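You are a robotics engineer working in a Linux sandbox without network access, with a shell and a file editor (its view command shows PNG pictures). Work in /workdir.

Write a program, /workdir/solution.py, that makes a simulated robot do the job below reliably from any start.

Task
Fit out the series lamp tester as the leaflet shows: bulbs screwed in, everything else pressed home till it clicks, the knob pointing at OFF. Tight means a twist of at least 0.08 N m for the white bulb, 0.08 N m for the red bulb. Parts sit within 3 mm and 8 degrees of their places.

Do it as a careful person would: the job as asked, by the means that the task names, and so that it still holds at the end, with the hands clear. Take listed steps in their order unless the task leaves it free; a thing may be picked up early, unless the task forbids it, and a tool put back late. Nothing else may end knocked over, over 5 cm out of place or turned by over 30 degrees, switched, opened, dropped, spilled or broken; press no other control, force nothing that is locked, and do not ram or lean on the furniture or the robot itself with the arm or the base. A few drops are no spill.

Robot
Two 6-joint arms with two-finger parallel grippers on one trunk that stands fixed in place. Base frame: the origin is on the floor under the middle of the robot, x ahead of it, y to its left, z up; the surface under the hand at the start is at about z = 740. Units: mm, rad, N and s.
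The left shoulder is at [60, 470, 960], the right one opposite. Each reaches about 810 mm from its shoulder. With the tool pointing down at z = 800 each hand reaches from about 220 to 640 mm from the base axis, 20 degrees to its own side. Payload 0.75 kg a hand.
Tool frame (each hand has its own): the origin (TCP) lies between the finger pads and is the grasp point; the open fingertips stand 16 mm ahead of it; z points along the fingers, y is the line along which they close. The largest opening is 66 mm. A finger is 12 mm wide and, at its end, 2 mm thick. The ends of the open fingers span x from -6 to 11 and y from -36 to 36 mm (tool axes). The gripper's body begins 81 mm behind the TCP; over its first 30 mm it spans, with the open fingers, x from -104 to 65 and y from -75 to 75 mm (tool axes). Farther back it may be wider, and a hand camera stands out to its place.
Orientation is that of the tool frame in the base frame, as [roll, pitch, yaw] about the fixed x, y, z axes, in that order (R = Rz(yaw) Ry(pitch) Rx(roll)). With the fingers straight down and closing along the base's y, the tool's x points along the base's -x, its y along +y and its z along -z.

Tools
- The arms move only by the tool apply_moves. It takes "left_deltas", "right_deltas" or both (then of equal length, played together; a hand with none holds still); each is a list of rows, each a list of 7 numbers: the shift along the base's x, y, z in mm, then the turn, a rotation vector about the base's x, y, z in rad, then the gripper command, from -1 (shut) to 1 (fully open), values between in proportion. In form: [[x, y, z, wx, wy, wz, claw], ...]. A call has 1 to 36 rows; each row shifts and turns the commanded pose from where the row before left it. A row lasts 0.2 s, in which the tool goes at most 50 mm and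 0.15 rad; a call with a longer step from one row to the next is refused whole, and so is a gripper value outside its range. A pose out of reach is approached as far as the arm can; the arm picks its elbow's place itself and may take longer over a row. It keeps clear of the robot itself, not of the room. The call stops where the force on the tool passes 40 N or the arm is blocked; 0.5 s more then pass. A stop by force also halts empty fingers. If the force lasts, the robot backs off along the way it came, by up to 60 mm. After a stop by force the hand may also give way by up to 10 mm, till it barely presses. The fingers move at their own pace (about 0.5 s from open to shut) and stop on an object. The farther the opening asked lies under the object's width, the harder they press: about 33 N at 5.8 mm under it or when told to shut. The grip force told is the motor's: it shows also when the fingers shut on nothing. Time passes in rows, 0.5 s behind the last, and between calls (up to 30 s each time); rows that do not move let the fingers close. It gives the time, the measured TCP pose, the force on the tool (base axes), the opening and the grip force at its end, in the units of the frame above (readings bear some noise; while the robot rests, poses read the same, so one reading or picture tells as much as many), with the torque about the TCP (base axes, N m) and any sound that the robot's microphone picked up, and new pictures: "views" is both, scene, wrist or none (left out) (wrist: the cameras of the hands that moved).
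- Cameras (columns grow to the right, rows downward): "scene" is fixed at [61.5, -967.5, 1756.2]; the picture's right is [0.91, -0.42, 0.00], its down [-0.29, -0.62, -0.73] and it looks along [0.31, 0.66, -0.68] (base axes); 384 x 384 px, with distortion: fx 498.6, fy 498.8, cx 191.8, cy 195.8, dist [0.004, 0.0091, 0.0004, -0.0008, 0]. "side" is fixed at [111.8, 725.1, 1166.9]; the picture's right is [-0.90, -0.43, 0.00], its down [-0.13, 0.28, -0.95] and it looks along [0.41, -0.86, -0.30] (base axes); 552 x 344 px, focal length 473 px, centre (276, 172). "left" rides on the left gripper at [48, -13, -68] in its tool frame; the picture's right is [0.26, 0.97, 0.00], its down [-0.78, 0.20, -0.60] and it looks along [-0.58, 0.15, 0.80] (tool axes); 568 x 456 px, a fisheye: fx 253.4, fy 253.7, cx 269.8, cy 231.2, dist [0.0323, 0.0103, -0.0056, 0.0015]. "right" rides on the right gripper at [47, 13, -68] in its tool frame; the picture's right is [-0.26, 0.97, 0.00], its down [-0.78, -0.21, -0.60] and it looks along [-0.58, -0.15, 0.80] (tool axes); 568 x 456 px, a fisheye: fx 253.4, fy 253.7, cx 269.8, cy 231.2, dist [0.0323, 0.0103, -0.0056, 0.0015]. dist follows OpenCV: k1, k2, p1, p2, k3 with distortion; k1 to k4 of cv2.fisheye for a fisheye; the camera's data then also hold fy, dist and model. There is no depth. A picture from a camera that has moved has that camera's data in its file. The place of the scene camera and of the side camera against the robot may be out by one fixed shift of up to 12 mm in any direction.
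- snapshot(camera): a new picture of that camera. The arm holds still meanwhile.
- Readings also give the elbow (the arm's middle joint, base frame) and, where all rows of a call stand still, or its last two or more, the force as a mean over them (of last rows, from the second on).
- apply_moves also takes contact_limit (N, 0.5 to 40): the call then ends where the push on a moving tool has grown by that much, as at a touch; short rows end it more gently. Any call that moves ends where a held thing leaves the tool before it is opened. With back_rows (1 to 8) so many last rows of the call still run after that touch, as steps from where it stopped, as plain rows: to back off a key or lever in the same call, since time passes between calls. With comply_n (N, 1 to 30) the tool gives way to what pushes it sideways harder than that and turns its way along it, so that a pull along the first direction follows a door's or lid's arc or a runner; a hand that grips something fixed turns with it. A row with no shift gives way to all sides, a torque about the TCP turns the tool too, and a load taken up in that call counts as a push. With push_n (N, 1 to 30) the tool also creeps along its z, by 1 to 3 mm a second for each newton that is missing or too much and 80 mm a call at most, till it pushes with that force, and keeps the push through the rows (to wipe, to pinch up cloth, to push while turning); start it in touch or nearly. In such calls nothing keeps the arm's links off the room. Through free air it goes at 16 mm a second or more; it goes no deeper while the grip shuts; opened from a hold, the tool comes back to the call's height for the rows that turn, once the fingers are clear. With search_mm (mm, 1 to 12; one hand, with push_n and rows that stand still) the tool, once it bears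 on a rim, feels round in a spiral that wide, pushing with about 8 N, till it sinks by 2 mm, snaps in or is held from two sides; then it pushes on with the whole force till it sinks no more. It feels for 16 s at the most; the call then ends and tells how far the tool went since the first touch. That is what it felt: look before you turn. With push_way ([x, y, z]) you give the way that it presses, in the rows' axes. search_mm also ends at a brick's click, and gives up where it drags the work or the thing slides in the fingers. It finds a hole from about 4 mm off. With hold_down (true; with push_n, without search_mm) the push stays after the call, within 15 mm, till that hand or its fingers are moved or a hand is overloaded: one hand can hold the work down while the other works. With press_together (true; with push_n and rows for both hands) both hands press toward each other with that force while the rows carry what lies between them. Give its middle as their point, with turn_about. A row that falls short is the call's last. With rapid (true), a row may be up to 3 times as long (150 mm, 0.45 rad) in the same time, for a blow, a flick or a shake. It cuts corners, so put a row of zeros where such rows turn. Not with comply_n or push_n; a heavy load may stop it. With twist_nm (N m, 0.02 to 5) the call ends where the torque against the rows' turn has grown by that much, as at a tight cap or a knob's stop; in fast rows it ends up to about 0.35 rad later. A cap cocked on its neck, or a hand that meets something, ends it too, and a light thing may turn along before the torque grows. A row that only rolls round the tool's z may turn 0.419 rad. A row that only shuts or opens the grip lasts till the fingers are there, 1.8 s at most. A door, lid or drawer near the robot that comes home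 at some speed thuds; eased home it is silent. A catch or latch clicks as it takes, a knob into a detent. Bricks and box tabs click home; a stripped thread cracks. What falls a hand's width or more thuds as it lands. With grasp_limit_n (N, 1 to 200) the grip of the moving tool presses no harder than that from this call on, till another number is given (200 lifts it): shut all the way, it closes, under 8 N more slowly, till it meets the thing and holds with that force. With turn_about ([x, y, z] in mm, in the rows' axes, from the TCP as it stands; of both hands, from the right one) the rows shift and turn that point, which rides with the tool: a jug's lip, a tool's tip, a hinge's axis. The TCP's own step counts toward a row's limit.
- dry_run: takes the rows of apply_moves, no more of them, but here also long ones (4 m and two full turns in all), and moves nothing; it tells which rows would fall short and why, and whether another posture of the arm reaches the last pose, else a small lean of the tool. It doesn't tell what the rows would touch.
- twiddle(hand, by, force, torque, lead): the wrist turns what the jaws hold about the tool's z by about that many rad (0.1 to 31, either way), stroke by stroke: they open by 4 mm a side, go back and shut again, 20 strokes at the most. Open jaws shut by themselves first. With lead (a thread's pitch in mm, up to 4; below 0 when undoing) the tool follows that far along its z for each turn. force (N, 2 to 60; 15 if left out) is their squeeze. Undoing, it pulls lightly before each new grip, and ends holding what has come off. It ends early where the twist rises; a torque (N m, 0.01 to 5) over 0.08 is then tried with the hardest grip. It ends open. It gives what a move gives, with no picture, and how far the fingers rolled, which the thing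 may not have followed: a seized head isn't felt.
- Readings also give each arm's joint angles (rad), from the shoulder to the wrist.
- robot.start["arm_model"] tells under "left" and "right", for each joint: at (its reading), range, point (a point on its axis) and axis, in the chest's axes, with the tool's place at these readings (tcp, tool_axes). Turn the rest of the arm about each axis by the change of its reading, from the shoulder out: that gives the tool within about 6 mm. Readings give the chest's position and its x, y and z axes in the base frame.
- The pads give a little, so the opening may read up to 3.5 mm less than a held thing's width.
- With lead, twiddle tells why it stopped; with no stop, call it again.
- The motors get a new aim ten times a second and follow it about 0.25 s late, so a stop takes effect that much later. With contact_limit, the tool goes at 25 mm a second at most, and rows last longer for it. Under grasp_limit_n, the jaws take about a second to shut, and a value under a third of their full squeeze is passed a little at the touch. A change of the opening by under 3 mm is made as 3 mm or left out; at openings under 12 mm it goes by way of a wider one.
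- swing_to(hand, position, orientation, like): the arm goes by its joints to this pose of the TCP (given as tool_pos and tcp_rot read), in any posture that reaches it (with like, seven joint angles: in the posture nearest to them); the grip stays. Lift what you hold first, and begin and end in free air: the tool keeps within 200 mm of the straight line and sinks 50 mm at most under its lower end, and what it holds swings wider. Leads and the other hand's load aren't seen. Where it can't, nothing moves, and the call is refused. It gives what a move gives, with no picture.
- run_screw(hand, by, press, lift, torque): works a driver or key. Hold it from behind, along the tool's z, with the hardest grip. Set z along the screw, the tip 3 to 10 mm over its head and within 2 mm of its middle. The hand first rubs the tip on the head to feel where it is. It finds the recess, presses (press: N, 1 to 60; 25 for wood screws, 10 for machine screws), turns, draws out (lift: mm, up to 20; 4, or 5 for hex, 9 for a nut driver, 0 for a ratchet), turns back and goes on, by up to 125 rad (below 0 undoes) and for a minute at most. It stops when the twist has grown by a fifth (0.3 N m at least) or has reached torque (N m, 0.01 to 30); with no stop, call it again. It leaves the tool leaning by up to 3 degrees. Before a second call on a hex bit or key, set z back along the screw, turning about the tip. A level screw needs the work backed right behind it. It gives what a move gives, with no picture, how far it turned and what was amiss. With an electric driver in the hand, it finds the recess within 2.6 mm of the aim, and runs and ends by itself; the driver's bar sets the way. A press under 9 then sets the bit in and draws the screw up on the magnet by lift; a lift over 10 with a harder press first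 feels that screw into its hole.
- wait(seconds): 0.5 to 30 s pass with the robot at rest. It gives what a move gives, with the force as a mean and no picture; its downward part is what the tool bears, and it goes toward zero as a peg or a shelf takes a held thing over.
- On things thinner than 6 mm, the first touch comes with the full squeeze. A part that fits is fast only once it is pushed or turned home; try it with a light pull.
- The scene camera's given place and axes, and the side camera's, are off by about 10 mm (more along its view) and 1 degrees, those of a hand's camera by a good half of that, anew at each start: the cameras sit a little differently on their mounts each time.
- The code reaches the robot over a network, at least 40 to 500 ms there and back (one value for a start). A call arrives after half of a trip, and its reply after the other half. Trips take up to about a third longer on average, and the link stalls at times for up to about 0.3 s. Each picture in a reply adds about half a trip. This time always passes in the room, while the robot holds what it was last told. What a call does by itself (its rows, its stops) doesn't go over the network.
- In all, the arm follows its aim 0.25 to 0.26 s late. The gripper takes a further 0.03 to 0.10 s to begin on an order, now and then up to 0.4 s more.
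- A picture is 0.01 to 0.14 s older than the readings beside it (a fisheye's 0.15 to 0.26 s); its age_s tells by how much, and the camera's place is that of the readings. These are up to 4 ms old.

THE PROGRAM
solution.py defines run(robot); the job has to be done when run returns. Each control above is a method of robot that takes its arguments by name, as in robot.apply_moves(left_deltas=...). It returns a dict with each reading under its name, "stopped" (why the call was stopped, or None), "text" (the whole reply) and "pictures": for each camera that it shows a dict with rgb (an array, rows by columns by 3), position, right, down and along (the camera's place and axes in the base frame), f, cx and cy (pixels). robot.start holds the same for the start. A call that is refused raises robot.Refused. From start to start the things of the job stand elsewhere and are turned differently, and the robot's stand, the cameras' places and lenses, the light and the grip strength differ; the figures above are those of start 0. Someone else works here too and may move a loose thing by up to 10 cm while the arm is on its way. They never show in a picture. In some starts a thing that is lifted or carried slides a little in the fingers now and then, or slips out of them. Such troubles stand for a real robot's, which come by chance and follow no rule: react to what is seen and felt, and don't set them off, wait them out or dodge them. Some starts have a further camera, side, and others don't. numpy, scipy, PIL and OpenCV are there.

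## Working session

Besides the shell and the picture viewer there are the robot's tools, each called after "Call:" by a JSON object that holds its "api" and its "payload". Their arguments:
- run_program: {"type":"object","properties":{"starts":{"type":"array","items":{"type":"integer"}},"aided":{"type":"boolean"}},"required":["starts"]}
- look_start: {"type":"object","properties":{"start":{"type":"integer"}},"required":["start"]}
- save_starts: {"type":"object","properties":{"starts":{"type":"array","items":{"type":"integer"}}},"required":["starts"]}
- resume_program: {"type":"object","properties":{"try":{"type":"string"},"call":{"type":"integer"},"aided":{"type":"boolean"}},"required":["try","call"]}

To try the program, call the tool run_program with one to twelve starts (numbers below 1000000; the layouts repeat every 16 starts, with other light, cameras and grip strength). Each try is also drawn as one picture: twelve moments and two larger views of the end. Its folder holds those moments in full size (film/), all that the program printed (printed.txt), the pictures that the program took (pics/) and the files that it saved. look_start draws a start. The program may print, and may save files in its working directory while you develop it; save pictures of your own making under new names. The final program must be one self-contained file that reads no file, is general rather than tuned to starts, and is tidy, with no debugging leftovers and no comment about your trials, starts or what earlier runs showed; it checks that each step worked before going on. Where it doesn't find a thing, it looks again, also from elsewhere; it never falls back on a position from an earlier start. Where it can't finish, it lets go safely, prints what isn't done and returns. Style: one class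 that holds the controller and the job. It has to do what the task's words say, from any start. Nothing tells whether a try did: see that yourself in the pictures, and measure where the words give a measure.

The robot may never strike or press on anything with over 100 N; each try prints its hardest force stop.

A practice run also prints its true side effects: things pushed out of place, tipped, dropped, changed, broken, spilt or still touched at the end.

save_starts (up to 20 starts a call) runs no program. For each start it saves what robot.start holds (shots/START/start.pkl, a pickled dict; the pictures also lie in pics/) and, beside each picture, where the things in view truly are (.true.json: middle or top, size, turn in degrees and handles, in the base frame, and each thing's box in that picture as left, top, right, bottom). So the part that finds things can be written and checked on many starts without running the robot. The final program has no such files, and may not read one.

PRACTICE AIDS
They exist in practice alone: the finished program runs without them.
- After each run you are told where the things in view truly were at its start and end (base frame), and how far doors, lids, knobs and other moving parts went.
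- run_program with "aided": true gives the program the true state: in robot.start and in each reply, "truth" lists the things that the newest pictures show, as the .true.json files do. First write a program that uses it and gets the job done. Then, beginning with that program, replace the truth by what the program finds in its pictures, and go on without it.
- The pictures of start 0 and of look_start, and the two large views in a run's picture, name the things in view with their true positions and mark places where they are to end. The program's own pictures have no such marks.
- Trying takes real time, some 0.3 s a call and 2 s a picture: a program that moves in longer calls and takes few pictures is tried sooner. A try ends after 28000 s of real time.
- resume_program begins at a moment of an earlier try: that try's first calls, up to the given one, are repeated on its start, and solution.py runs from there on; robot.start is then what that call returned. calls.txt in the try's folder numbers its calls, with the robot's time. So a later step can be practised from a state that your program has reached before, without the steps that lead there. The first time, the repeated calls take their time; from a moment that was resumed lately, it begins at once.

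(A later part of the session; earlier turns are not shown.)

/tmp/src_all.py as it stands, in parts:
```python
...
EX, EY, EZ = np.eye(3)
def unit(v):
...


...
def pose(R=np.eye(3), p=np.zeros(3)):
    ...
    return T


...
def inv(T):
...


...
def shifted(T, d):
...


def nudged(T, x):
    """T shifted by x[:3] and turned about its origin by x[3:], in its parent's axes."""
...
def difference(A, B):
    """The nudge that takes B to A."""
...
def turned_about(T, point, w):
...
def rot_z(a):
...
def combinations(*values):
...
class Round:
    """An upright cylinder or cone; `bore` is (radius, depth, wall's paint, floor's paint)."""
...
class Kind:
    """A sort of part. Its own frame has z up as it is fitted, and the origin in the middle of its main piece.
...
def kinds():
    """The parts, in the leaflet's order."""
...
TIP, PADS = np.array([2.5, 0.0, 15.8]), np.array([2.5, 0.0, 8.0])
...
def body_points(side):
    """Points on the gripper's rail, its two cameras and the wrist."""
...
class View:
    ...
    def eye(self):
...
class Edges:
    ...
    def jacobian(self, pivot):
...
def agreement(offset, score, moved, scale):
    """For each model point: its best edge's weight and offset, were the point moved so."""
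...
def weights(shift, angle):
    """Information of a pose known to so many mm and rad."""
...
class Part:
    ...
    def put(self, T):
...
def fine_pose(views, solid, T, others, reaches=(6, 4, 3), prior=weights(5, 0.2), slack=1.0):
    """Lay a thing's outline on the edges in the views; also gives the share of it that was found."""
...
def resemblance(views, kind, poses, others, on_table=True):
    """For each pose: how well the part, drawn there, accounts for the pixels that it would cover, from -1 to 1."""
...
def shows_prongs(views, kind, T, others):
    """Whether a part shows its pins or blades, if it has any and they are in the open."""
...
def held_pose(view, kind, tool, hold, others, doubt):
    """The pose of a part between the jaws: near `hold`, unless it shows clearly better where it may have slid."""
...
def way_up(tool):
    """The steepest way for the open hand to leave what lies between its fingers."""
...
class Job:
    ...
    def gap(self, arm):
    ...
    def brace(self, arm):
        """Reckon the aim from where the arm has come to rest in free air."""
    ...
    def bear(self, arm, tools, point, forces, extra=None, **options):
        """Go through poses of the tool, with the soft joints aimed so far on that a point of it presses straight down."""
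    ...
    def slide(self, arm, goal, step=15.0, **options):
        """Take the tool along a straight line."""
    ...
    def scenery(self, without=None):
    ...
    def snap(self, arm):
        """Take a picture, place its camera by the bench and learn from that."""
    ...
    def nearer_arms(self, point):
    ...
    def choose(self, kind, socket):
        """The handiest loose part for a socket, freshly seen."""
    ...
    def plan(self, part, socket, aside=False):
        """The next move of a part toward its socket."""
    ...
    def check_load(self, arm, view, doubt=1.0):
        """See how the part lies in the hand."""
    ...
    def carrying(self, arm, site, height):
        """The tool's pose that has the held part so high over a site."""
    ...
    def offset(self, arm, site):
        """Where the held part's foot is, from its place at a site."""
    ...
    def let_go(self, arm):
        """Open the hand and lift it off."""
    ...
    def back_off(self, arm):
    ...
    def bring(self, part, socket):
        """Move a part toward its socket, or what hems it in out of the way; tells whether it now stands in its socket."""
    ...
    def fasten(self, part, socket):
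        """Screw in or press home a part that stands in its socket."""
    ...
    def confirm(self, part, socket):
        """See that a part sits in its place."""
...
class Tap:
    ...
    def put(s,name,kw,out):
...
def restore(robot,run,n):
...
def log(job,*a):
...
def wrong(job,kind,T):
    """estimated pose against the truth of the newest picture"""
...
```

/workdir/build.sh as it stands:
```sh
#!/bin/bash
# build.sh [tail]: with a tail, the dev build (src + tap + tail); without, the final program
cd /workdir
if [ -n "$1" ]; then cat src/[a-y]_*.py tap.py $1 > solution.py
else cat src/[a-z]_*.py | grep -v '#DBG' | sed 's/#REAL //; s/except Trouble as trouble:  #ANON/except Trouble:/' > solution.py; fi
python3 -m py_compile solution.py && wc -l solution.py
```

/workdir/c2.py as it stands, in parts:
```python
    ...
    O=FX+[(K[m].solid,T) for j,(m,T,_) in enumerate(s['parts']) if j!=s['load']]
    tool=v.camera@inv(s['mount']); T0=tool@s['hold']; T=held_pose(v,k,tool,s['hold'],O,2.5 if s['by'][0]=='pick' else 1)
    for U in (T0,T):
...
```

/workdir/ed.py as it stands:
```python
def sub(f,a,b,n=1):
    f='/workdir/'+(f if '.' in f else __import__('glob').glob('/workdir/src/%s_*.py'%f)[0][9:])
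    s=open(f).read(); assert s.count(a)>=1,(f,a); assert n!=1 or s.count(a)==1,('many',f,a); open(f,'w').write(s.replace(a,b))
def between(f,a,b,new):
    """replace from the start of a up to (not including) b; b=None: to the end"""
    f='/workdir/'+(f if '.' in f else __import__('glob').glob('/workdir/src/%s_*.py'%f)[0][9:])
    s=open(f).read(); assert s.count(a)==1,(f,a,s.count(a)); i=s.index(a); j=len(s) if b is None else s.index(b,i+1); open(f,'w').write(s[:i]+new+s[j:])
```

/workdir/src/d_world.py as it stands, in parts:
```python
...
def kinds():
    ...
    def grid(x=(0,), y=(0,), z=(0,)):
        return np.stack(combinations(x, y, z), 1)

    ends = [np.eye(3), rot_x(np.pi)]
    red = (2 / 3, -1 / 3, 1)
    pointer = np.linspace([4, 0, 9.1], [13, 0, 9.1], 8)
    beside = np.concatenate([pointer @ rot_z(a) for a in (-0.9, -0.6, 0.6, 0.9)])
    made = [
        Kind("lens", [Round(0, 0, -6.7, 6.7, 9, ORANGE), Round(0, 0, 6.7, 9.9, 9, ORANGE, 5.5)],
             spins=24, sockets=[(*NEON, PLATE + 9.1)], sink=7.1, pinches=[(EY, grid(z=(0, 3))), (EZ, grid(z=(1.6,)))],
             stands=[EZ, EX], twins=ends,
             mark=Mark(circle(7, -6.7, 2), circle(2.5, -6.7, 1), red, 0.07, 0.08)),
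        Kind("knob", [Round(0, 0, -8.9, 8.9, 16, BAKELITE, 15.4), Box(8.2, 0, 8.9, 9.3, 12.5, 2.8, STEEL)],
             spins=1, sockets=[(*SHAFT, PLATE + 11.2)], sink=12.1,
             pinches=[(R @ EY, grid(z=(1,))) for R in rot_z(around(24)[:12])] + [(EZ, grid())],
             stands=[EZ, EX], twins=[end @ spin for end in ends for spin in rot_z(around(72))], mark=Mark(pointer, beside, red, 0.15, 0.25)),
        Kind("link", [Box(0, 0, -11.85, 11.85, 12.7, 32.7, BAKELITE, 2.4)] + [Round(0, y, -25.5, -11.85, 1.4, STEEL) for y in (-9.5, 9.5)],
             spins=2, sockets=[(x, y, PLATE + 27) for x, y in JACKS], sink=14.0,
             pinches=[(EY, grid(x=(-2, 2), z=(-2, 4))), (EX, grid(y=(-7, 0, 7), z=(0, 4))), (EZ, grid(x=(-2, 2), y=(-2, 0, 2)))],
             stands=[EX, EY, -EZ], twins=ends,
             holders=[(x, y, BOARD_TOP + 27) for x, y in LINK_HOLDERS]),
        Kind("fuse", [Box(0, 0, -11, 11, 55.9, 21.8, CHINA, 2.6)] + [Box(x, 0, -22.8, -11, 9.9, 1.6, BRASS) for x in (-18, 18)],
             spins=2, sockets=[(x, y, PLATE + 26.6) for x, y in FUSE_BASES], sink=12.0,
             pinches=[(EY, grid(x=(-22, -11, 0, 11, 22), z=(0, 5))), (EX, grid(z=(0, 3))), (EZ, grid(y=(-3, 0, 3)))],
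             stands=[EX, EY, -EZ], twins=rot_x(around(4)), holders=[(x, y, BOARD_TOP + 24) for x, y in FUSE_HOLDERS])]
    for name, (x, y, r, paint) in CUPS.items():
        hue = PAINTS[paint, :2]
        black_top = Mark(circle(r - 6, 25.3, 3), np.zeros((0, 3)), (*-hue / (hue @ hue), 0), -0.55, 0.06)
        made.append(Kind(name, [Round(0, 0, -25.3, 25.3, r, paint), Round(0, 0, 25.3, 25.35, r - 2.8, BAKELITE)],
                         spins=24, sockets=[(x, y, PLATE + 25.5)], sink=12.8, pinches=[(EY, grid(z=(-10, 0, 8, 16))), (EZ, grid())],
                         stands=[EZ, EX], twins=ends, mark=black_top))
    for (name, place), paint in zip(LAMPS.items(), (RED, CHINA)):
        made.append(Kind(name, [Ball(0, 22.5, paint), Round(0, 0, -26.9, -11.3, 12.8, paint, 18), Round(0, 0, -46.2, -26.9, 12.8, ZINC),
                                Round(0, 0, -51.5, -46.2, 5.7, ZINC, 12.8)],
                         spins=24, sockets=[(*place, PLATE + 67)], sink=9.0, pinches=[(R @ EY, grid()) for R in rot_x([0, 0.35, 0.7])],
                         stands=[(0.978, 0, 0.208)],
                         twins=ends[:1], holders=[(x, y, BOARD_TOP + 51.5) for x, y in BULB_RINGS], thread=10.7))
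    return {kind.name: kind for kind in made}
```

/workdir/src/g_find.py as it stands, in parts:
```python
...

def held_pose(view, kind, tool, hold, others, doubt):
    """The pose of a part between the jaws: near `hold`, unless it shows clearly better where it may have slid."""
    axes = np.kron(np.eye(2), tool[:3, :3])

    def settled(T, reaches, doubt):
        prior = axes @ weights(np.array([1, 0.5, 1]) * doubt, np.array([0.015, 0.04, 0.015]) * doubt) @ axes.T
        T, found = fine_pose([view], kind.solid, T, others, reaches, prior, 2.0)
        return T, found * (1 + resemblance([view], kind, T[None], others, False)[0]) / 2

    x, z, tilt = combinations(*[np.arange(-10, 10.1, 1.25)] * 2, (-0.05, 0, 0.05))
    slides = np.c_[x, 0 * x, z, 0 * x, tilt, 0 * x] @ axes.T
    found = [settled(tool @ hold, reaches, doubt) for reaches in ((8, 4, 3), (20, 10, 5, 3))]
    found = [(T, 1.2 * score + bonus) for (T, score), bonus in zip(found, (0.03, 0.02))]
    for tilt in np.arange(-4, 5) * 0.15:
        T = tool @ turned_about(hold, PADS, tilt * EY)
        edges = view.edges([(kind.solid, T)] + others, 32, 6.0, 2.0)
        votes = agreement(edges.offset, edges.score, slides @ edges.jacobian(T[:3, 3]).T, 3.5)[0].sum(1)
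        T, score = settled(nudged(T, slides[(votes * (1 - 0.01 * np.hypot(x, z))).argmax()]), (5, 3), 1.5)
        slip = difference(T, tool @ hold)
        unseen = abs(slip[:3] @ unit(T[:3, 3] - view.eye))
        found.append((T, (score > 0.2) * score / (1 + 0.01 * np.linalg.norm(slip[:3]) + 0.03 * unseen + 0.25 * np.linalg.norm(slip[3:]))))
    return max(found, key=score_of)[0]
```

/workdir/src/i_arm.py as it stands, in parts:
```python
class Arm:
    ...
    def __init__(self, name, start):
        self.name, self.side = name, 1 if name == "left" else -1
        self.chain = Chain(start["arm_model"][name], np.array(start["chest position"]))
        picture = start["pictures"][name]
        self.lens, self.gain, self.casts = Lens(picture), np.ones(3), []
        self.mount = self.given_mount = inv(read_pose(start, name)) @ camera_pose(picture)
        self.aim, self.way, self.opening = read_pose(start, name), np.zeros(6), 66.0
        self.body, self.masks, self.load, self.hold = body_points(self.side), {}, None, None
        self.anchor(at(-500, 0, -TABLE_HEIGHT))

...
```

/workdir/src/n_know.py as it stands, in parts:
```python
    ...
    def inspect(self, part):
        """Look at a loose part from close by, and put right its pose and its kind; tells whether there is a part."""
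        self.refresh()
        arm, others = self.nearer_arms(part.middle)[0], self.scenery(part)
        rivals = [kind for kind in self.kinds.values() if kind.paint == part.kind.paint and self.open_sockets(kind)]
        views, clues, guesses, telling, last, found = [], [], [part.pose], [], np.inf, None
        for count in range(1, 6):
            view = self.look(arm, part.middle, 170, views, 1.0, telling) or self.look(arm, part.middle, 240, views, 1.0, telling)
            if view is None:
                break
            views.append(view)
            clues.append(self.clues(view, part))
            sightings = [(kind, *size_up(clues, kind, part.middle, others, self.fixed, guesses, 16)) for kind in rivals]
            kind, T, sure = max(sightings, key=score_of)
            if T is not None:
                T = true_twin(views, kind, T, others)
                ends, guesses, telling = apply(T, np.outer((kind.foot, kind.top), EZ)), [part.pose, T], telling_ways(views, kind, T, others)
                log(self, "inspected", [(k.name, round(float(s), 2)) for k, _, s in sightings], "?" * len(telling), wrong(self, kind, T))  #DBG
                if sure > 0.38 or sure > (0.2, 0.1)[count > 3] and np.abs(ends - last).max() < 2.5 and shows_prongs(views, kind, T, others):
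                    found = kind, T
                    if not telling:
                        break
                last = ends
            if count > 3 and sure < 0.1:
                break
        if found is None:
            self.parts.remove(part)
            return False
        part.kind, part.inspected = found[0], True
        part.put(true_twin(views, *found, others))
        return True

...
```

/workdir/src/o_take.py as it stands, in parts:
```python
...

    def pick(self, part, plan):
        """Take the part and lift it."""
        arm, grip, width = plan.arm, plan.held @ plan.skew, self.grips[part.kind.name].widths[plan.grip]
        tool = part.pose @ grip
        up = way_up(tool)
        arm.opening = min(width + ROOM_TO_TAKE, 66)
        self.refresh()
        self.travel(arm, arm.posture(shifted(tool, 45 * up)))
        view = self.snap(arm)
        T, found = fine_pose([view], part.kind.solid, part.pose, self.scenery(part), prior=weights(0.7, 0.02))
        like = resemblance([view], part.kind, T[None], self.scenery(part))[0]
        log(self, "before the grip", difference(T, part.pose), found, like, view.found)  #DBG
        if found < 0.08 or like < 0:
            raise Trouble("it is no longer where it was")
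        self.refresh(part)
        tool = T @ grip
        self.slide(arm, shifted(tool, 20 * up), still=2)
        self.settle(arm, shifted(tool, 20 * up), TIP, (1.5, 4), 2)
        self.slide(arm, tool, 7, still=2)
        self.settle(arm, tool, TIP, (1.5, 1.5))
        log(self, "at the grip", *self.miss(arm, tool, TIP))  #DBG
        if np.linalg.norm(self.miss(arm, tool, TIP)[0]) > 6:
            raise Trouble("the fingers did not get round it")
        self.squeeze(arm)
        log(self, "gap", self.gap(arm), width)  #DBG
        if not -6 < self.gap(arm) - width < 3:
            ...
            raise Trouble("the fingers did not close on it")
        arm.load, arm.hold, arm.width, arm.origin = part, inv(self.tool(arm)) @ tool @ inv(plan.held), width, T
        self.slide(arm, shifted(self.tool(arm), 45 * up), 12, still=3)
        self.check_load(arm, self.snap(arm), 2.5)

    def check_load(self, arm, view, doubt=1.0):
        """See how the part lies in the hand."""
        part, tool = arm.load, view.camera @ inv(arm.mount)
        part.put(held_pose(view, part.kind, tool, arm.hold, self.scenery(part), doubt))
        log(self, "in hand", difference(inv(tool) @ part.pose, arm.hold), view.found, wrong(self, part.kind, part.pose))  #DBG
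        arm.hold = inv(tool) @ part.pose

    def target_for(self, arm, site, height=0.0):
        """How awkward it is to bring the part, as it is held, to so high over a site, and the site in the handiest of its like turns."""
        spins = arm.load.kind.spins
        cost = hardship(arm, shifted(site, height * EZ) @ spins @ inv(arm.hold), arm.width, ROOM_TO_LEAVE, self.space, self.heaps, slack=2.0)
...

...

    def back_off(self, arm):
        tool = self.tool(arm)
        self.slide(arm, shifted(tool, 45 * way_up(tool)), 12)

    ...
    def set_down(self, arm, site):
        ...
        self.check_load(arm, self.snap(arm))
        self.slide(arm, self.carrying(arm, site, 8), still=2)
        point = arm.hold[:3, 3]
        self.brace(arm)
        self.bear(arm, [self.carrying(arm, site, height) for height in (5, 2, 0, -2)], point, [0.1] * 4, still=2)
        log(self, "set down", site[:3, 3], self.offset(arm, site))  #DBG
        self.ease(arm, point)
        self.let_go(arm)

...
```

```bash
cd /workdir; python3 - <<'E'
from ed import *
sub('d','''        made.append(Kind(name, [Round(0, 0, -25.3, 25.3, r, paint), Round(0, 0, 25.3, 25.35, r - 2.8, BAKELITE)],
''','''        made.append(Kind(name, [Round(0, 0, -25.3, 24.5, r, paint), Round(0, 0, 24.5, 25.3, r, paint, r - 0.8),
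                                Round(0, 0, 25.3, 25.35, r - 2, BAKELITE)],
''')
sub('d','Round(0, y, -25.5, -11.85, 1.4, STEEL)','Round(0, y, -25.5, -11.85, 1.7, STEEL)')
sub('d','[Round(0, 0, -6.7, 6.7, 9, ORANGE), Round(0, 0, 6.7, 9.9, 9, ORANGE, 5.5)]','[Round(0, 0, -6.7, 7, 9, ORANGE), Round(0, 0, 7, 9.9, 9, ORANGE, 6.2)]')
between('g','def held_pose(',None,'''def held_pose(view, kind, tool, holds, others, doubt):
    """The pose of a part between the jaws: near one of the likely `holds`, unless it shows clearly better where it may have slid."""
    axes = np.kron(np.eye(2), tool[:3, :3])

    def settled(T, reaches, doubt):
        prior = axes @ weights(np.array([1, 0.5, 1]) * doubt, np.array([0.015, 0.04, 0.015]) * doubt) @ axes.T
        T, found = fine_pose([view], kind.solid, T, others, reaches, prior, 2.0)
        return T, found * (1 + resemblance([view], kind, T[None], others, False)[0]) / 2

    found = [settled(tool @ hold, reaches, doubt) for hold in holds for reaches in ((8, 4, 3), (20, 10, 5, 3))]
    found = [(T, 1.2 * score + 0.06 - 0.01 * min(k, 3)) for k, (T, score) in enumerate(found)]
    x, z, tilt = combinations(*[np.arange(-10, 10.1, 1.25)] * 2, (-0.05, 0, 0.05))
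    slides = np.c_[x, 0 * x, z, 0 * x, tilt, 0 * x] @ axes.T
    for tilt in np.arange(-4, 5) * 0.15:
        T = tool @ turned_about(holds[0], PADS, tilt * EY)
        edges = view.edges([(kind.solid, T)] + others, 32, 6.0, 2.0)
        votes = agreement(edges.offset, edges.score, slides @ edges.jacobian(T[:3, 3]).T, 3.5)[0].sum(1)
        T, score = settled(nudged(T, slides[(votes * (1 - 0.01 * np.hypot(x, z))).argmax()]), (5, 3), 1.5)
        slip = difference(T, tool @ holds[0])
        unseen = abs(slip[:3] @ unit(T[:3, 3] - view.eye))
        found.append((T, (score > 0.2) * score / (1 + 0.01 * np.linalg.norm(slip[:3]) + 0.03 * unseen + 0.25 * np.linalg.norm(slip[3:]))))
    poses, scores = map(np.array, zip(*found))
    return poses[(scores + 0.5 * resemblance([view], kind, poses, others)).argmax()]
''')
sub('o','''        arm.load, arm.hold, arm.width, arm.origin = part, inv(self.tool(arm)) @ tool @ inv(plan.held), width, T
''','''        arm.load, arm.hold, arm.width, arm.origin = part, inv(self.tool(arm)) @ tool @ inv(plan.held), width, T
        arm.rival_holds = [inv(self.tool(arm)) @ T] * bool(self.gap(arm) > width + 0.5)
''')
between('o','    def check_load(','    def target_for','''    def check_load(self, arm, view, doubt=1.0):
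        """See how the part lies in the hand; if it seems to have slid, its former hold stays in mind."""
        part, tool = arm.load, view.camera @ inv(arm.mount)
        part.put(held_pose(view, part.kind, tool, [arm.hold] + arm.rival_holds[:2], self.scenery(part), doubt))
        log(self, "in hand", difference(inv(tool) @ part.pose, arm.hold), view.found, wrong(self, part.kind, part.pose))  #DBG
        if np.abs(difference(part.pose, tool @ arm.hold) * [1, 1, 1, 30, 30, 30]).max() > 3:
            arm.rival_holds.append(arm.hold)
        arm.hold = inv(tool) @ part.pose

''')
sub('i','''        self.body, self.masks, self.load, self.hold = body_points(self.side), {}, None, None
''','''        self.body, self.masks = body_points(self.side), {}
        self.load, self.hold, self.rival_holds, self.width, self.origin = None, None, [], 0.0, None
''')
sub('o','''        self.slide(arm, self.carrying(arm, site, 8), still=2)
        point = arm.hold[:3, 3]
        self.brace(arm)
        self.bear(arm, [self.carrying(arm, site, height) for height in (5, 2, 0, -2)], point, [0.1] * 4, still=2)
''','''        point = arm.hold[:3, 3]
        if not self.slide(arm, self.carrying(arm, site, 8), 6, still=2):
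            self.brace(arm)
            self.bear(arm, [self.carrying(arm, site, height) for height in (5, 2, 0, -2)], point, [0.1] * 4, still=2)
''')
sub('o','if found < 0.08 or like < 0:','if found < 0.08 or like < -0.5 * (found > 0.4):')
sub('c2.py',"held_pose(v,k,tool,s['hold'],O","held_pose(v,k,tool,[s['hold']],O")
E
python3 c3.py; python3 c4.py | tail -9 | sed 's/np.int64//g' | cut -c1-600 | sed -n '1,2p;7p'; TRUE=1 timeout 380 python3 b1.py z green blue yellow lens
```

```text
1820
(1.2, 0.03, 0.03, 0.2, 0) [860, 432, 432] [14, 92, 162] [(2), (36), (114)] moved wrong 57 / 96 
(1.2, 0.03, 0.03, 0.2, 0.5) [860, 432, 432] [14, 87, 144] [(1), (33), (91)] moved wrong 55 / 96 ['4/32#168 link 6 4/4 0.54>0.40', '4/37#353 link 6 4/1 0.37>0.09', '4/39#393 fuse 6 4/3 0.38>0.26', '5/34#309 link 0 4/3 0.50>0.50', '5/34#389 link 0 3/3 0.42>0.42', '5/34#592 green 0 3/1 0.61>0.61', '5/36#243 link 1 5/5 0.45>0.23', '5/36#450 blue  0 4/1 0.58>0.58', '5/38#354 fuse 1 5/7 0.32>0.12', '5/41#91 lens 6 4/0 0.37>0.14', '5/41#495 green 6 4/2 0.33>0.19', '5/41#497 green 6 4/2 0.36>0.21', '5/42#120 knob 0 1/9 0.66>0.66', '6/59#369 fuse 0 3/1 0.68>0.68']
(1.2, 0.06, 0.03, 0.2, 0.5) [860, 432, 432] [12, 91, 155] [(1), (34), (104)] moved wrong 56 / 96 Traceback (most recent call last):
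  File "/workdir/b1.py", line 38, in <module>
    with Pool(2) as p: R=p.map(one,cases(sys.argv[2:]),4)
                                   ~~~~~^^^^^^^^^^^^^^
  File "/workdir/b1.py", line 29, in cases
    return [(r,e) for r in RUNS for e in pickle.load(open(f'v/seq_{r}.pkl','rb'))[1] if len(e['shots'])>1 and (e['truth'] or not os.environ.get('TRUE')) and (not keys or any(e['id'].startswith(k) or e['name'].startswith(k) for k in keys))]
                                                     ~~~~^^^^^^^^^^^^^^^^^^^^^^^
FileNotFoundError: [Errno 2] No such file or directory: 'v/seq_026_start18.pkl'
```

```bash
cd /workdir; cat z9.py | head -40; ls v/seq* | head -3
```

```text
"""cuts the inspect sequences out of the replayed runs -> /workdir/v/seq_RUN.pkl"""
from z4 import *
for run in (sys.argv[1:] or RUNS):
    out=[];cur=None;gains={'left':[],'right':[]}
    for s in shots(run):
        if s['found']>0.15: gains[s['hand']].append(s['gain'])
        if 'inspect' not in s['by']: cur=None; continue
        v=s['view']; tool=v.camera@inv(s['mount']); d=tool[:3,:3]@unit([-0.33,0.1*(1 if s['hand']=='left' else -1),1.0])
        i=min(range(len(s['parts'])),key=lambda i:min(np.linalg.norm(v.eye+r*d-s['parts'][i][1][:3,3]) for r in(170,240)))
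        name,T,_=s['parts'][i]
        if cur is None or cur['name']!=name or not np.allclose(cur['T'],T) or len(cur['shots'])==4:
            cur=dict(id=run[-2:]+'#%d'%s['n'],name=name,T=T,others=[(n,P) for j,(n,P,_) in enumerate(s['parts']) if j!=i],shots=[],truth=[]); out.append(cur)
        cur['shots'].append(dict(hand=s['hand'],png=s['png'],camera=v.camera,fingers=np.packbits(v.fingers>0),gain=s['gain'],mean_gain=np.median(gains[s['hand']],0)))
        cur['truth']=[(n,p,t['tilt']) for n in K for p,t in truth_in_bench(s,n) if np.linalg.norm(p-T[:3,3])<45] or cur['truth']
    pickle.dump(({h:Lens(p) for h,p in calls1(run)['pictures'].items() if h in('left','right')}['left'].__dict__ and None,out),open(f'v/seq_{run}.pkl','wb')); print(run,len(out),end='; ')
v/seq_024_start32.pkl
v/seq_024_start33.pkl
v/seq_024_start37.pkl
```

```bash
cd /workdir; sed -i "s/id=run\[-2:\]+/id=run[2]+'\/'+run[-2:]+/" z9.py; python3 z9.py $(ls runs | grep ^026) >/dev/null; TRUE=1 timeout 550 python3 b1.py z green blue yellow lens link | cut -c1-900
```

```text
lens n30 p10 0.32 med 0.74 open 4; link n94 p10 0.38 med 0.50 open 6; green n26 p10 0.20 med 0.40 open 7; blue  n21 p10 0.33 med 0.52 open 7; yello n24 p10 0.28 med 0.70 open 5; 
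wrong/weak: 37#517 gree 17 12 15 | 34#336 link 0!(40,171)? 0!(41,8)? 0!(11,93)? | 35#93 lens 49!(2,-98) | 35#675 yell 16!(4,64)? 33 | 42#629 yell 13 15 | 6/43#478 gree 15 23 | 6/58#491 yell 15? 17 14 | 6/59#485 gree 19 25
mirages 0 
```

```bash
cd /workdir; cp src/d_world.py /tmp/d_new.py; cp src_bak10/d_world.py src/d_world.py; TRUE=1 timeout 550 python3 b1.py z0 green yellow lens | cut -c1-900; cp /tmp/d_new.py src/d_world.py; python3 b3.py '37#517' '42#629' '6/58#491' '35#93' | tail -3; cat b3.py
```

```text
lens n29 p10 0.42 med 0.75 open 5; green n26 p10 0.23 med 0.41 open 7; yello n25 p10 0.27 med 0.74 open 4; 
wrong/weak: 35#78 lens 24!(1,-44)? 27!(2,-76)? | 35#93 lens 51!(2,-82)? | 42#629 yell 14 16 | 6/43#478 gree 18 25 | 6/58#491 yell 18? 19 15
mirages 0 
42#629 2 [-42.22 239.29  21.07] [('yellow capacitor', array([-42., 239.,  21.]), 90)] [0.48 0.32 0.21] [(array([-43., 239.,  21.]), array([-0.5,  0.9, -0. ])), (array([-43., 242.,  25.]), array([-0.5,  0.7, -0.5])), (array([-42., 236.,  24.]), array([0. , 0.3, 0.9]))] 0.12910091471523416
6/58#491 2 [-42.08 239.32  21.26] [('yellow capacitor', array([-42., 239.,  21.]), 90)] [0.62 0.57 0.43] [(array([-42., 239.,  21.]), array([-0.4,  0.9, -0. ])), (array([-42., 239.,  23.]), array([ 0.4, -0.9,  0. ])), (array([-41., 241.,  25.]), array([-0.5,  0.8, -0.2]))] 0.15075264532671856
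35#93 2 [   9.84 -398.44    9.99] [('lens', array([   9., -397.,   10.]), 134)] [0.42 0.4  0.31] [(array([   8., -398.,    9.]), array([-0.1, -0. ,  1. ])), (array([   7., -397.,   11.]), array([-0.3,  1. ,  0. ])), (array([   8., -398.,   11.]), array([ 0.,  0., -1.]))] 0.44052015632983665
from b1 import *
ims=[]
for key in sys.argv[1:]:
    run,e=cases([key])[0]; V,C,O=setup(run,e); k=K[e['name']]; spot=e['T'][:3,3]
    W=witnesses(C[:2],spot,4); sil=Silhouettes(W,k,spot); P,sc=sil.search(spot,FIX); T,sure=size_up(C[:2],k,spot,O,FIX,[e['T']],14)
    print(key,len(W),spot,e['truth'],sc,[(p[:3,3].round(),p[:3,2].round(1)) for p in P],sure)
    for c in C[:2]:
        ims.append(cv2.resize(draw(c.view,[(k.solid,T)]+O if T is not None else O,2,(spot,80),[0]),(240,240)))
        for p in (k.paint,k.solid.pieces[-1].paint):
            u,w=c.view.project(spot)/2; m=cv2.getRectSubPix(c.of(p),(80,80),(float(u),float(w))); ims.append(cv2.resize(np.uint8(np.repeat((m[...,None]+1)*127,3,2)),(240,240)))
mon(ims,'v/a.png',6)
```

View /workdir/v/a.png

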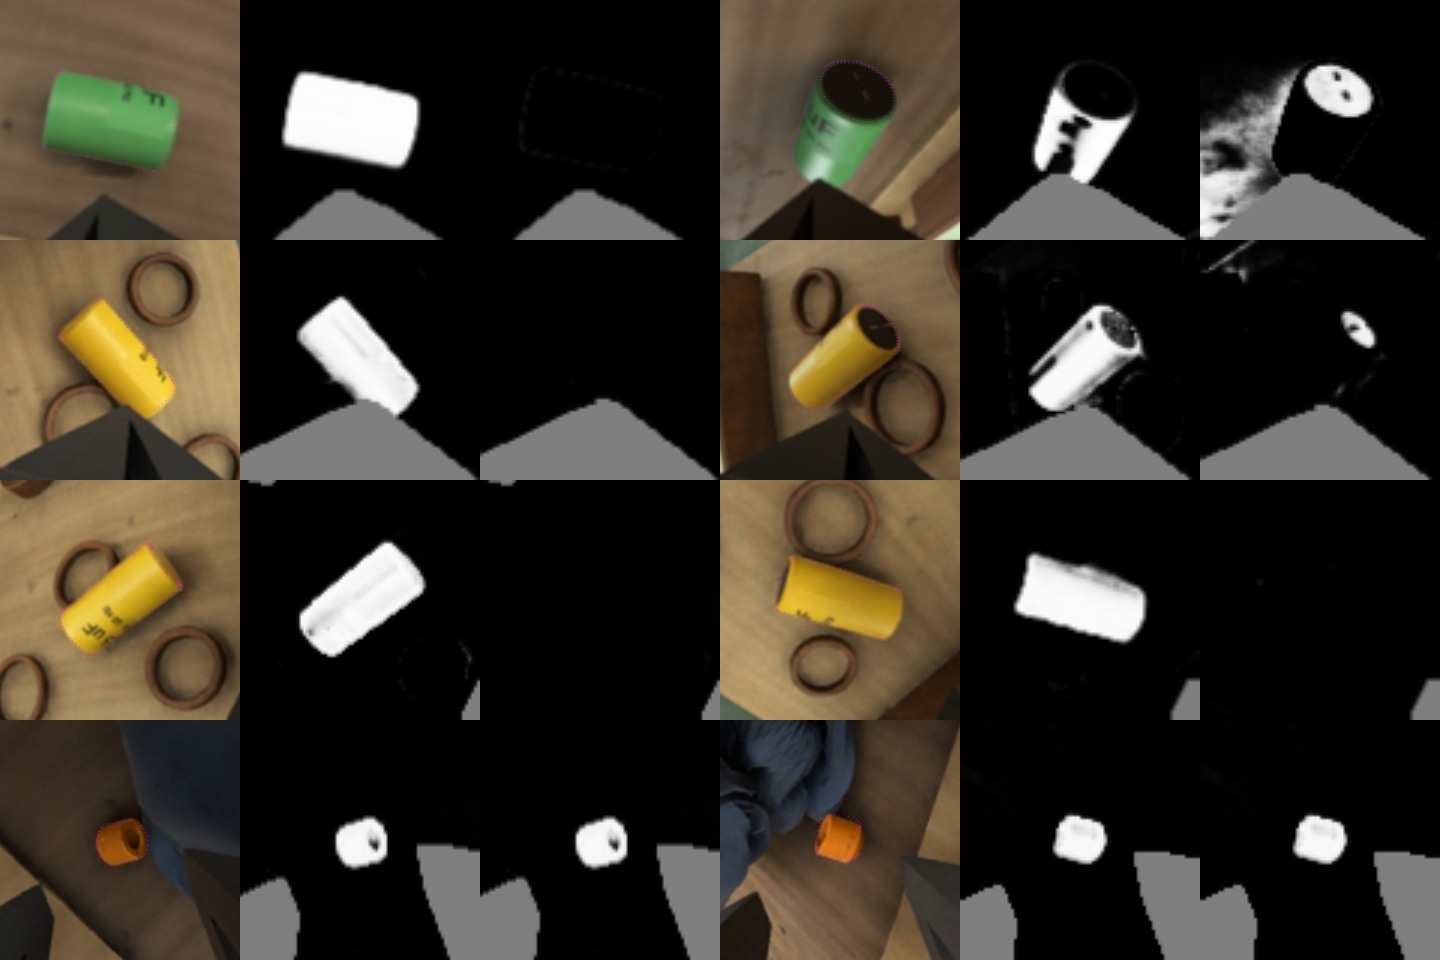

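```bash
cd /workdir; python3 - <<'E'
from ed import *
sub('d','[Round(0, 0, -6.7, 7, 9, ORANGE), Round(0, 0, 7, 9.9, 9, ORANGE, 6.2)]','[Round(0, 0, -6.7, 6.7, 9, ORANGE), Round(0, 0, 6.7, 9.9, 9, ORANGE, 5.5)]')
sub('n','''                if sure > 0.38 or sure > (0.2, 0.1)[count > 3] and np.abs(ends - last).max() < 2.5 and shows_prongs(views, kind, T, others):
''','''                steady = sure > (least if count > 3 else 0.2) and np.abs(ends - last).max() < 2.5
                if sure > 0.38 or steady and shows_prongs(views, kind, T, others):
''')
sub('n','if count > 3 and sure < 0.1:','if count > 3 and sure < least:')
sub('n','''        arm, others = self.nearer_arms(part.middle)[0], self.scenery(part)
''','''        arm, others, least = self.nearer_arms(part.middle)[0], self.scenery(part), 0.1 / np.sqrt(self.surveys)
''')
between('o','    def pick(self, part, plan):','        arm, grip, width','''    def grasp(self, part, plan):
        """Close the hand on the part."""
''')
sub('o','''        self.slide(arm, shifted(self.tool(arm), 45 * up), 12, still=3)
        self.check_load(arm, self.snap(arm), 2.5)
''','''
    def pick(self, part, plan):
        self.grasp(part, plan)
        self.back_off(plan.arm, still=3)
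        self.check_load(plan.arm, self.snap(plan.arm), 2.5)
''')
sub('o','''    def back_off(self, arm):
        tool = self.tool(arm)
        self.slide(arm, shifted(tool, 45 * way_up(tool)), 12)''','''    def back_off(self, arm, **options):
        tool = self.tool(arm)
        self.slide(arm, shifted(tool, 45 * way_up(tool)), 12, **options)''')
E
grep -B1 '== knob' runs/026_start45/log.txt; cat > exp14.py <<'E'
import sys
def run(robot):
    job=restore(robot,'026_start45',N0); kind=job.kinds['knob']; home=kind.sockets[0]
    socket=home@pose(rot_z(0.4))
    try:
        part=job.choose(kind,socket); job.sounds=''
        while not job.bring(part,socket): part=job.choose(kind,socket)
        job.fasten(part,socket); job.confirm(part,socket); part.socket=None
        plan=job.plan(part,home); print(plan.cost,[s is home for s in plan.sites]); arm=plan.arm
        job.grasp(part,plan); job.slide(arm,job.carrying(arm,home,0),still=3); log(job,'turned',job.offset(arm,home)); print(job.now[arm.name+'_ft_torque']); job.let_go(arm); job.confirm(part,home)
    except Trouble as t: print('TROUBLE',t)
E
N=$(grep -B1 '== knob' runs/026_start45/log.txt | head -1 | cut -d' ' -f2); sed -i "s/N0/$N/" exp14.py; ./build.sh exp14.py; echo $N
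```

```text
checkpoint 113
== knob [ -55. -118.] MB 296 cpu 22
2431 solution.py
113
```

Call:
{"api": "resume_program", "payload": {"try": "026_start45", "call": 113, "aided": true}}

```text
start 45: the program ran to its end; ended at 317 s after 55 calls; force stops 0; side effects: none; picture: runs/027_start45/film.png
truly, at the start (base frame, mm): white bulb middle [585.0, 310.0, 786.0], turned -90.0 degrees; red bulb middle [615.0, 361.0, 768.0], turned -107.0 degrees; china fuse carrier middle [647.0, -158.0, 758.0], turned 0.0 degrees; china fuse carrier middle [395.0, -176.0, 760.0], turned 177.0 degrees; yellow test capacitor middle [316.0, 215.0, 752.0], turned 22.0 degrees; blue test capacitor middle [431.0, 337.0, 764.0], turned -109.0 degrees; green test capacitor middle [401.0, 412.0, 766.0], turned -30.0 degrees; black shorting link middle [559.0, -177.0, 755.0], turned 2.0 degrees; black shorting link middle [534.0, -252.0, 755.0], turned 157.0 degrees; black shorting link middle [485.0, -176.0, 755.0], turned -100.0 degrees; regulator knob middle [477.0, -266.0, 758.0], turned 100.0 degrees; orange neon lens middle [427.0, -247.0, 757.0], turned -97.0 degrees; series lamp tester middle [510.0, 85.0, 782.0], turned -90.0 degrees; tester job board middle [510.0, 85.0, 753.0], turned -90.0 degrees; blue work t-shirt middle [477.0, -412.0, 784.0], its own corners (two of the hem, then the upper outer ends) [[383.0, -420.0, 743.0], [487.0, -394.0, 742.0], [396.0, -537.0, 752.0], [409.0, -353.0, 741.0]], the middle of its top edge [586.0, -444.0, 744.0], 12% lying open
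truly, at the end (base frame, mm): white bulb middle [585.0, 310.0, 786.0], turned -90.0 degrees; red bulb middle [615.0, 361.0, 768.0], turned -107.0 degrees; china fuse carrier middle [647.0, -158.0, 758.0], turned 0.0 degrees; china fuse carrier middle [395.0, -176.0, 760.0], turned 177.0 degrees; yellow test capacitor middle [316.0, 215.0, 752.0], turned 22.0 degrees; blue test capacitor middle [431.0, 337.0, 764.0], turned -109.0 degrees; green test capacitor middle [401.0, 412.0, 766.0], turned -30.0 degrees; black shorting link middle [559.0, -177.0, 755.0], turned 2.0 degrees; black shorting link middle [534.0, -252.0, 755.0], turned 157.0 degrees; black shorting link middle [485.0, -176.0, 755.0], turned -100.0 degrees; regulator knob middle [455.0, -33.0, 802.0], turned -79.0 degrees; orange neon lens middle [514.0, 82.0, 801.0], turned -48.0 degrees; series lamp tester middle [510.0, 85.0, 782.0], turned -90.0 degrees; tester job board middle [510.0, 85.0, 753.0], turned -90.0 degrees; tester leaflet middle [793.0, 59.0, 873.0], turned -89.0 degrees; blue work t-shirt middle [477.0, -412.0, 784.0], its own corners (two of the hem, then the upper outer ends) [[383.0, -420.0, 743.0], [487.0, -394.0, 742.0], [396.0, -537.0, 752.0], [409.0, -353.0, 741.0]], the middle of its top edge [586.0, -444.0, 744.0], 12% lying open
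#118 t227 inspected [('knob', 0.63), ('link', 0.16)]  (err [-0. -0.  1.] tilt 3/0 yaw -170/-170) | F [-2.9 -2.8  0.8] 66.0  
#118 t227 plan knob 1.22 right [-0.2  -0.23 -0.95]  [True] | F [-2.9 -2.8  0.8] 66.0  
#120 t232 before the grip [-0.28 -0.14 -0.16 -0.   -0.   -0.01] 0.63 0.83 0.63 | F [-5.  -2.4  0.9] 43.9  
#122 t235 at the grip [-0.37 -0.81  0.04] 0.01 | F [0.4 0.1 1. ] 43.9  
#123 t236 gap 30.40 31 | F [-0.3 -0.4  2.7] 30.4  
#125 t238 in hand [-1.97 -0.38  0.98  0.01  0.    0.01] 0.62 (err [-1.  0. -1.] tilt 3/0 yaw -171/-171) | F [-0.3  0.3 -2.4] 30.4  
#127 t245 in hand [-0.07 -0.05  0.12  0.    0.    0.  ] 0.49 (err [-0. -0. -1.] tilt 0/2 yaw 23/23) | F [-1.7 -2.3  0.5] 30.4  
#129 t247 in hand [-0.08  0.    0.04  0.   -0.   -0.  ] 0.56 (err [-0. -0. -1.] tilt 1/3 yaw 23/23) | F [0.9 0.7 1.2] 30.4  
#132 t251 touch [ 0.54  1.41 10.48] | F [0.9 0.6 2.1] 30.4  
#133 t259 wiggled [-0.06  0.75  7.63] | F [1.6 1.5 0.7] 30.4  
#134 t261 push 7 3 [0.65 0.06 0.72] 0.00 | F [ 0.3 -0.2  6.6] 30.4  
#135 t262 push 11 6.10 [0.55 0.06 0.72] 0.00 | F [-1.2 -1.2  9.4] 30.4  
#136 t264 push 15 14.00 [0.55 0.21 0.42] 0.01 | F [-0.5 -1.  16.1] 30.4  
#137 t265 eased [0.5  1.08 0.53] | F [2.  2.2 3. ] 30.4  
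#139 t269 press with right [ 0.17  0.   -0.98] 0.00 3.00 | F [-0.2 -0.8 -1. ] 55.4  
#145 t278 tip on [2.77 0.69 2.98] 0.02 lean [0.14 0.36 0.  ] | F [1.8 0.6 1.5] 0.0  
#146 t280 push 10 6 [2.57 0.66 1.88] 0.01 | F [-1.7 -1.8  7.3] 0.0  
#147 t281 push 14 12.30 [2.9  0.85 1.48] 0.01 | F [ 0.8  1.6 14.6] 0.0  
#148 t283 push 18 15.00 [2.9  1.01 0.57] 0.01 | F [ 1.6  1.5 18.2] 0.0  snap
#154 t291 confirm [0.4  0.6  3.1  2.71] 0.53 0.74 (err [-0.  0. -1.] tilt 3/0 yaw 20/22) | F [-0.2 -0.2  1.1] 66.0  
1.192222252458334 [True]
#157 t302 before the grip [ 0.21  0.12  0.21 -0.   -0.   -0.  ] 0.60 0.85 0.61 | F [-1.1 -1.2  1.1] 43.9  
#160 t306 at the grip [0.68 0.18 0.99] 0.01 | F [0.4 1.1 1.7] 43.9  
#161 t307 gap 31.00 31 | F [-0.3 -0.4  3. ] 31.0  
#162 t309 turned [-2.34  0.51  0.19] | F [-3.6 -4.1  0.1] 30.4  
[0.18, -0.08, 0.08]
#168 t317 confirm [0.55 0.69 3.19 5.98] 0.51 0.75 (err [ 0.  0. -1.] tilt 3/0 yaw 6/11) | F [-1.9 -4.9  0.5] 66.0
```

```bash
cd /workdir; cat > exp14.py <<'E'
import sys
def run(robot):
    job=restore(robot,'026_start45',113); kind=job.kinds['knob']; home=kind.sockets[0]
    socket=home@pose(rot_z(0.4))
    def yaw():
        job.robot.snapshot(camera='right'); return [t['yaw']+90 for t in job.robot.truth if 'knob' in t['name']]
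    try:
        part=job.choose(kind,socket); job.sounds=''
        while not job.bring(part,socket): part=job.choose(kind,socket)
        job.fasten(part,socket); job.confirm(part,socket); part.socket=None
        plan=job.plan(part,home); arm=plan.arm; print('before',yaw())
        job.grasp(part,plan); print('gripped',yaw())
        for a in (0.2,0,-0.2,-0.4,-0.2,0,0.2,0):
            job.slide(arm,job.carrying(arm,home@pose(rot_z(a)),0),still=3); T=job.tool(arm)@arm.hold
            print('cmd %.0f read %.1f'%(np.degrees(a),np.degrees(np.arctan2(T[1,0],T[0,0]))),job.now[arm.name+'_ft_torque'],job.now.get('heard',''),yaw(),job.gap(arm))
        job.let_go(arm); print('let go',yaw()); job.confirm(part,home)
    except Trouble as t: print('TROUBLE',t)
E
./build.sh exp14.py
```

```text
2437 solution.py
```

Call:
{"api": "resume_program", "payload": {"try": "026_start45", "call": 113, "aided": true}}

```text
start 45: the program ran to its end; ended at 343 s after 81 calls; force stops 0; side effects: none; picture: runs/028_start45/film.png
truly, at the start (base frame, mm): white bulb middle [585.0, 310.0, 786.0], turned -90.0 degrees; red bulb middle [615.0, 361.0, 768.0], turned -107.0 degrees; china fuse carrier middle [647.0, -158.0, 758.0], turned 0.0 degrees; china fuse carrier middle [395.0, -176.0, 760.0], turned 177.0 degrees; yellow test capacitor middle [316.0, 215.0, 752.0], turned 22.0 degrees; blue test capacitor middle [431.0, 337.0, 764.0], turned -109.0 degrees; green test capacitor middle [401.0, 412.0, 766.0], turned -30.0 degrees; black shorting link middle [559.0, -177.0, 755.0], turned 2.0 degrees; black shorting link middle [534.0, -252.0, 755.0], turned 157.0 degrees; black shorting link middle [485.0, -176.0, 755.0], turned -100.0 degrees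; regulator knob middle [477.0, -266.0, 758.0], turned 100.0 degrees; orange neon lens middle [427.0, -247.0, 757.0], turned -97.0 degrees; series lamp tester middle [510.0, 85.0, 782.0], turned -90.0 degrees; tester job board middle [510.0, 85.0, 753.0], turned -90.0 degrees; blue work t-shirt middle [477.0, -412.0, 784.0], its own corners (two of the hem, then the upper outer ends) [[383.0, -420.0, 743.0], [487.0, -394.0, 742.0], [396.0, -537.0, 752.0], [409.0, -353.0, 741.0]], the middle of its top edge [586.0, -444.0, 744.0], 12% lying open
truly, at the end (base frame, mm): white bulb middle [585.0, 310.0, 786.0], turned -90.0 degrees; red bulb middle [615.0, 361.0, 768.0], turned -107.0 degrees; china fuse carrier middle [647.0, -158.0, 758.0], turned 0.0 degrees; china fuse carrier middle [395.0, -176.0, 760.0], turned 177.0 degrees; yellow test capacitor middle [316.0, 215.0, 752.0], turned 22.0 degrees; blue test capacitor middle [431.0, 337.0, 764.0], turned -109.0 degrees; green test capacitor middle [401.0, 412.0, 766.0], turned -30.0 degrees; black shorting link middle [559.0, -177.0, 755.0], turned 3.0 degrees; black shorting link middle [534.0, -252.0, 755.0], turned 157.0 degrees; black shorting link middle [485.0, -176.0, 755.0], turned -100.0 degrees; regulator knob middle [455.0, -33.0, 802.0], turned -73.0 degrees; orange neon lens middle [514.0, 82.0, 801.0], turned -48.0 degrees; series lamp tester middle [510.0, 85.0, 782.0], turned -90.0 degrees; tester job board middle [510.0, 85.0, 753.0], turned -90.0 degrees; blue work t-shirt middle [477.0, -412.0, 784.0], its own corners (two of the hem, then the upper outer ends) [[383.0, -420.0, 743.0], [487.0, -394.0, 742.0], [396.0, -537.0, 752.0], [409.0, -353.0, 741.0]], the middle of its top edge [586.0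, -444.0, 744.0], 12% lying open; tester leaflet middle [793.0, 59.0, 873.0], turned -89.0 degrees
2.1  0.6] 43.9  
#124 t238 at the grip [ 0.01  0.2  -0.11] 0.00 | F [ 5.8  2.4 -2.3] 43.9  
#125 t239 gap 30.40 31 | F [ 5.8  3.  -0.5] 30.4  
#127 t241 in hand [-1.39  0.08  0.76  0.01  0.    0.01] 0.61 (err [-1. -0. -2.] tilt 3/1 yaw -171/-171) | F [ 0.1  0.1 -2.6] 30.4  
#129 t248 in hand [-0.07 -0.04  0.12  0.    0.    0.  ] 0.51 (err [-0. -0. -2.] tilt 0/2 yaw 23/23) | F [-3.9 -4.2 -0.1] 30.4  
#131 t250 in hand [-0.14  0.    0.09  0.   -0.01  0.  ] 0.54 (err [-0. -1. -2.] tilt 0/2 yaw 23/23) | F [0.8 0.6 1.4] 30.4  
#134 t254 touch [-0.06  0.55 10.83] | F [-2.8 -2.7  3.1] 30.4  
#135 t262 wiggled [-0.43  0.31  7.47] | F [1.3 1.4 0.8] 30.4  
#136 t263 push 7 3 [0.67 0.43 0.58] 0.00 | F [-0.8 -1.   5.7] 30.4  
#137 t265 push 11 7.20 [0.78 0.65 0.38] 0.00 | F [ 0.2 -0.2 12. ] 30.4  
#138 t266 push 15 9.80 [0.78 0.75 0.38] 0.00 | F [-0.1 -0.7 13.7] 30.4  
#139 t267 eased [-0.06  0.55  0.65] | F [-2.2 -2.7 -1.7] 30.4  
#141 t270 press with right [ 0.17  0.   -0.98] 0.00 3.00 | F [-0.1 -1.  -2.8] 55.4  
#145 t277 tip on [-0.13  0.38  1.74] 0.00 lean [ 0.03 -0.14  0.  ] | F [-3.6 -4.3  2. ] 0.0  
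#146 t279 push 10 6 [0.2  0.28 1.44] 0.00 | F [-2.4 -2.5  9.4] 0.0  
#147 t280 push 14 10.20 [0.2  0.38 1.24] 0.00 | F [-0.   0.2 13.9] 0.0  
#148 t282 push 18 13.60 [0.   0.17 0.54] 0.00 | F [-1.3 -1.  16.5] 0.0  snap
#154 t290 confirm [0.8  0.86 4.47 2.38] 0.56 0.77 (err [ 0. -0. -1.] tilt 4/0 yaw 21/23) | F [1.3 0.3 1.1] 66.0  
before [23.0]
#158 t301 before the grip [0.21 0.27 0.26 0.   0.   0.  ] 0.61 0.87 0.55 | F [-2.8 -3.6  0.4] 43.9  
#165 t310 at the grip [1.38 0.09 0.4 ] 0.01 | F [ 4.1  4.6 -1.4] 43.9  
#166 t311 gap 31.00 31 | F [ 3.3  3.4 -0.6] 31.0  
gripped [23.0]
cmd 11 read 11.9 [0.08, -0.03, 0.08]  [14.0] 31.0
cmd 0 read 0.1 [0.28, -0.02, 0.11]  [7.0] 30.7
cmd -11 read -11.3 [0.1, 0.06, 0.06]  [-1.0] 30.4
cmd -23 read -23.1 [0.05, -0.06, 0.12]  [-7.0] 29.7
cmd -11 read -12.1 [0.17, 0.01, -0.1]  [3.0] 30.0
cmd 0 read 0.0 [0.22, 0.1, -0.08]  [14.0] 30.0
cmd 11 read 11.6 [0.04, 0.07, -0.09]  [23.0] 30.4
cmd 0 read 0.8 [0.04, 0.0, 0.1]  [17.0] 29.7
let go [17.0]
#190 t335 confirm [ 0.61  0.87  3.44 14.53] 0.56 0.79 (err [-0. -0. -1.] tilt 3/0 yaw 15/17) | F [-1.6 -3.9  0.4] 65.7  
#192 t341 confirm [ 0.21  0.86  1.25 18.12] 0.53 0.80 (err [ 0. -0. -1.] tilt 1/0 yaw 18/17) | F [1.  0.4 1. ] 65.7  
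#194 t343 confirm [ 0.56  1.1   1.72 18.32] 0.51 0.80 (err [ 0. -0. -1.] tilt 2/0 yaw 18/17) | F [ 4.   1.5 -2.6] 65.7  
TROUBLE it doesn't sit in its place
```

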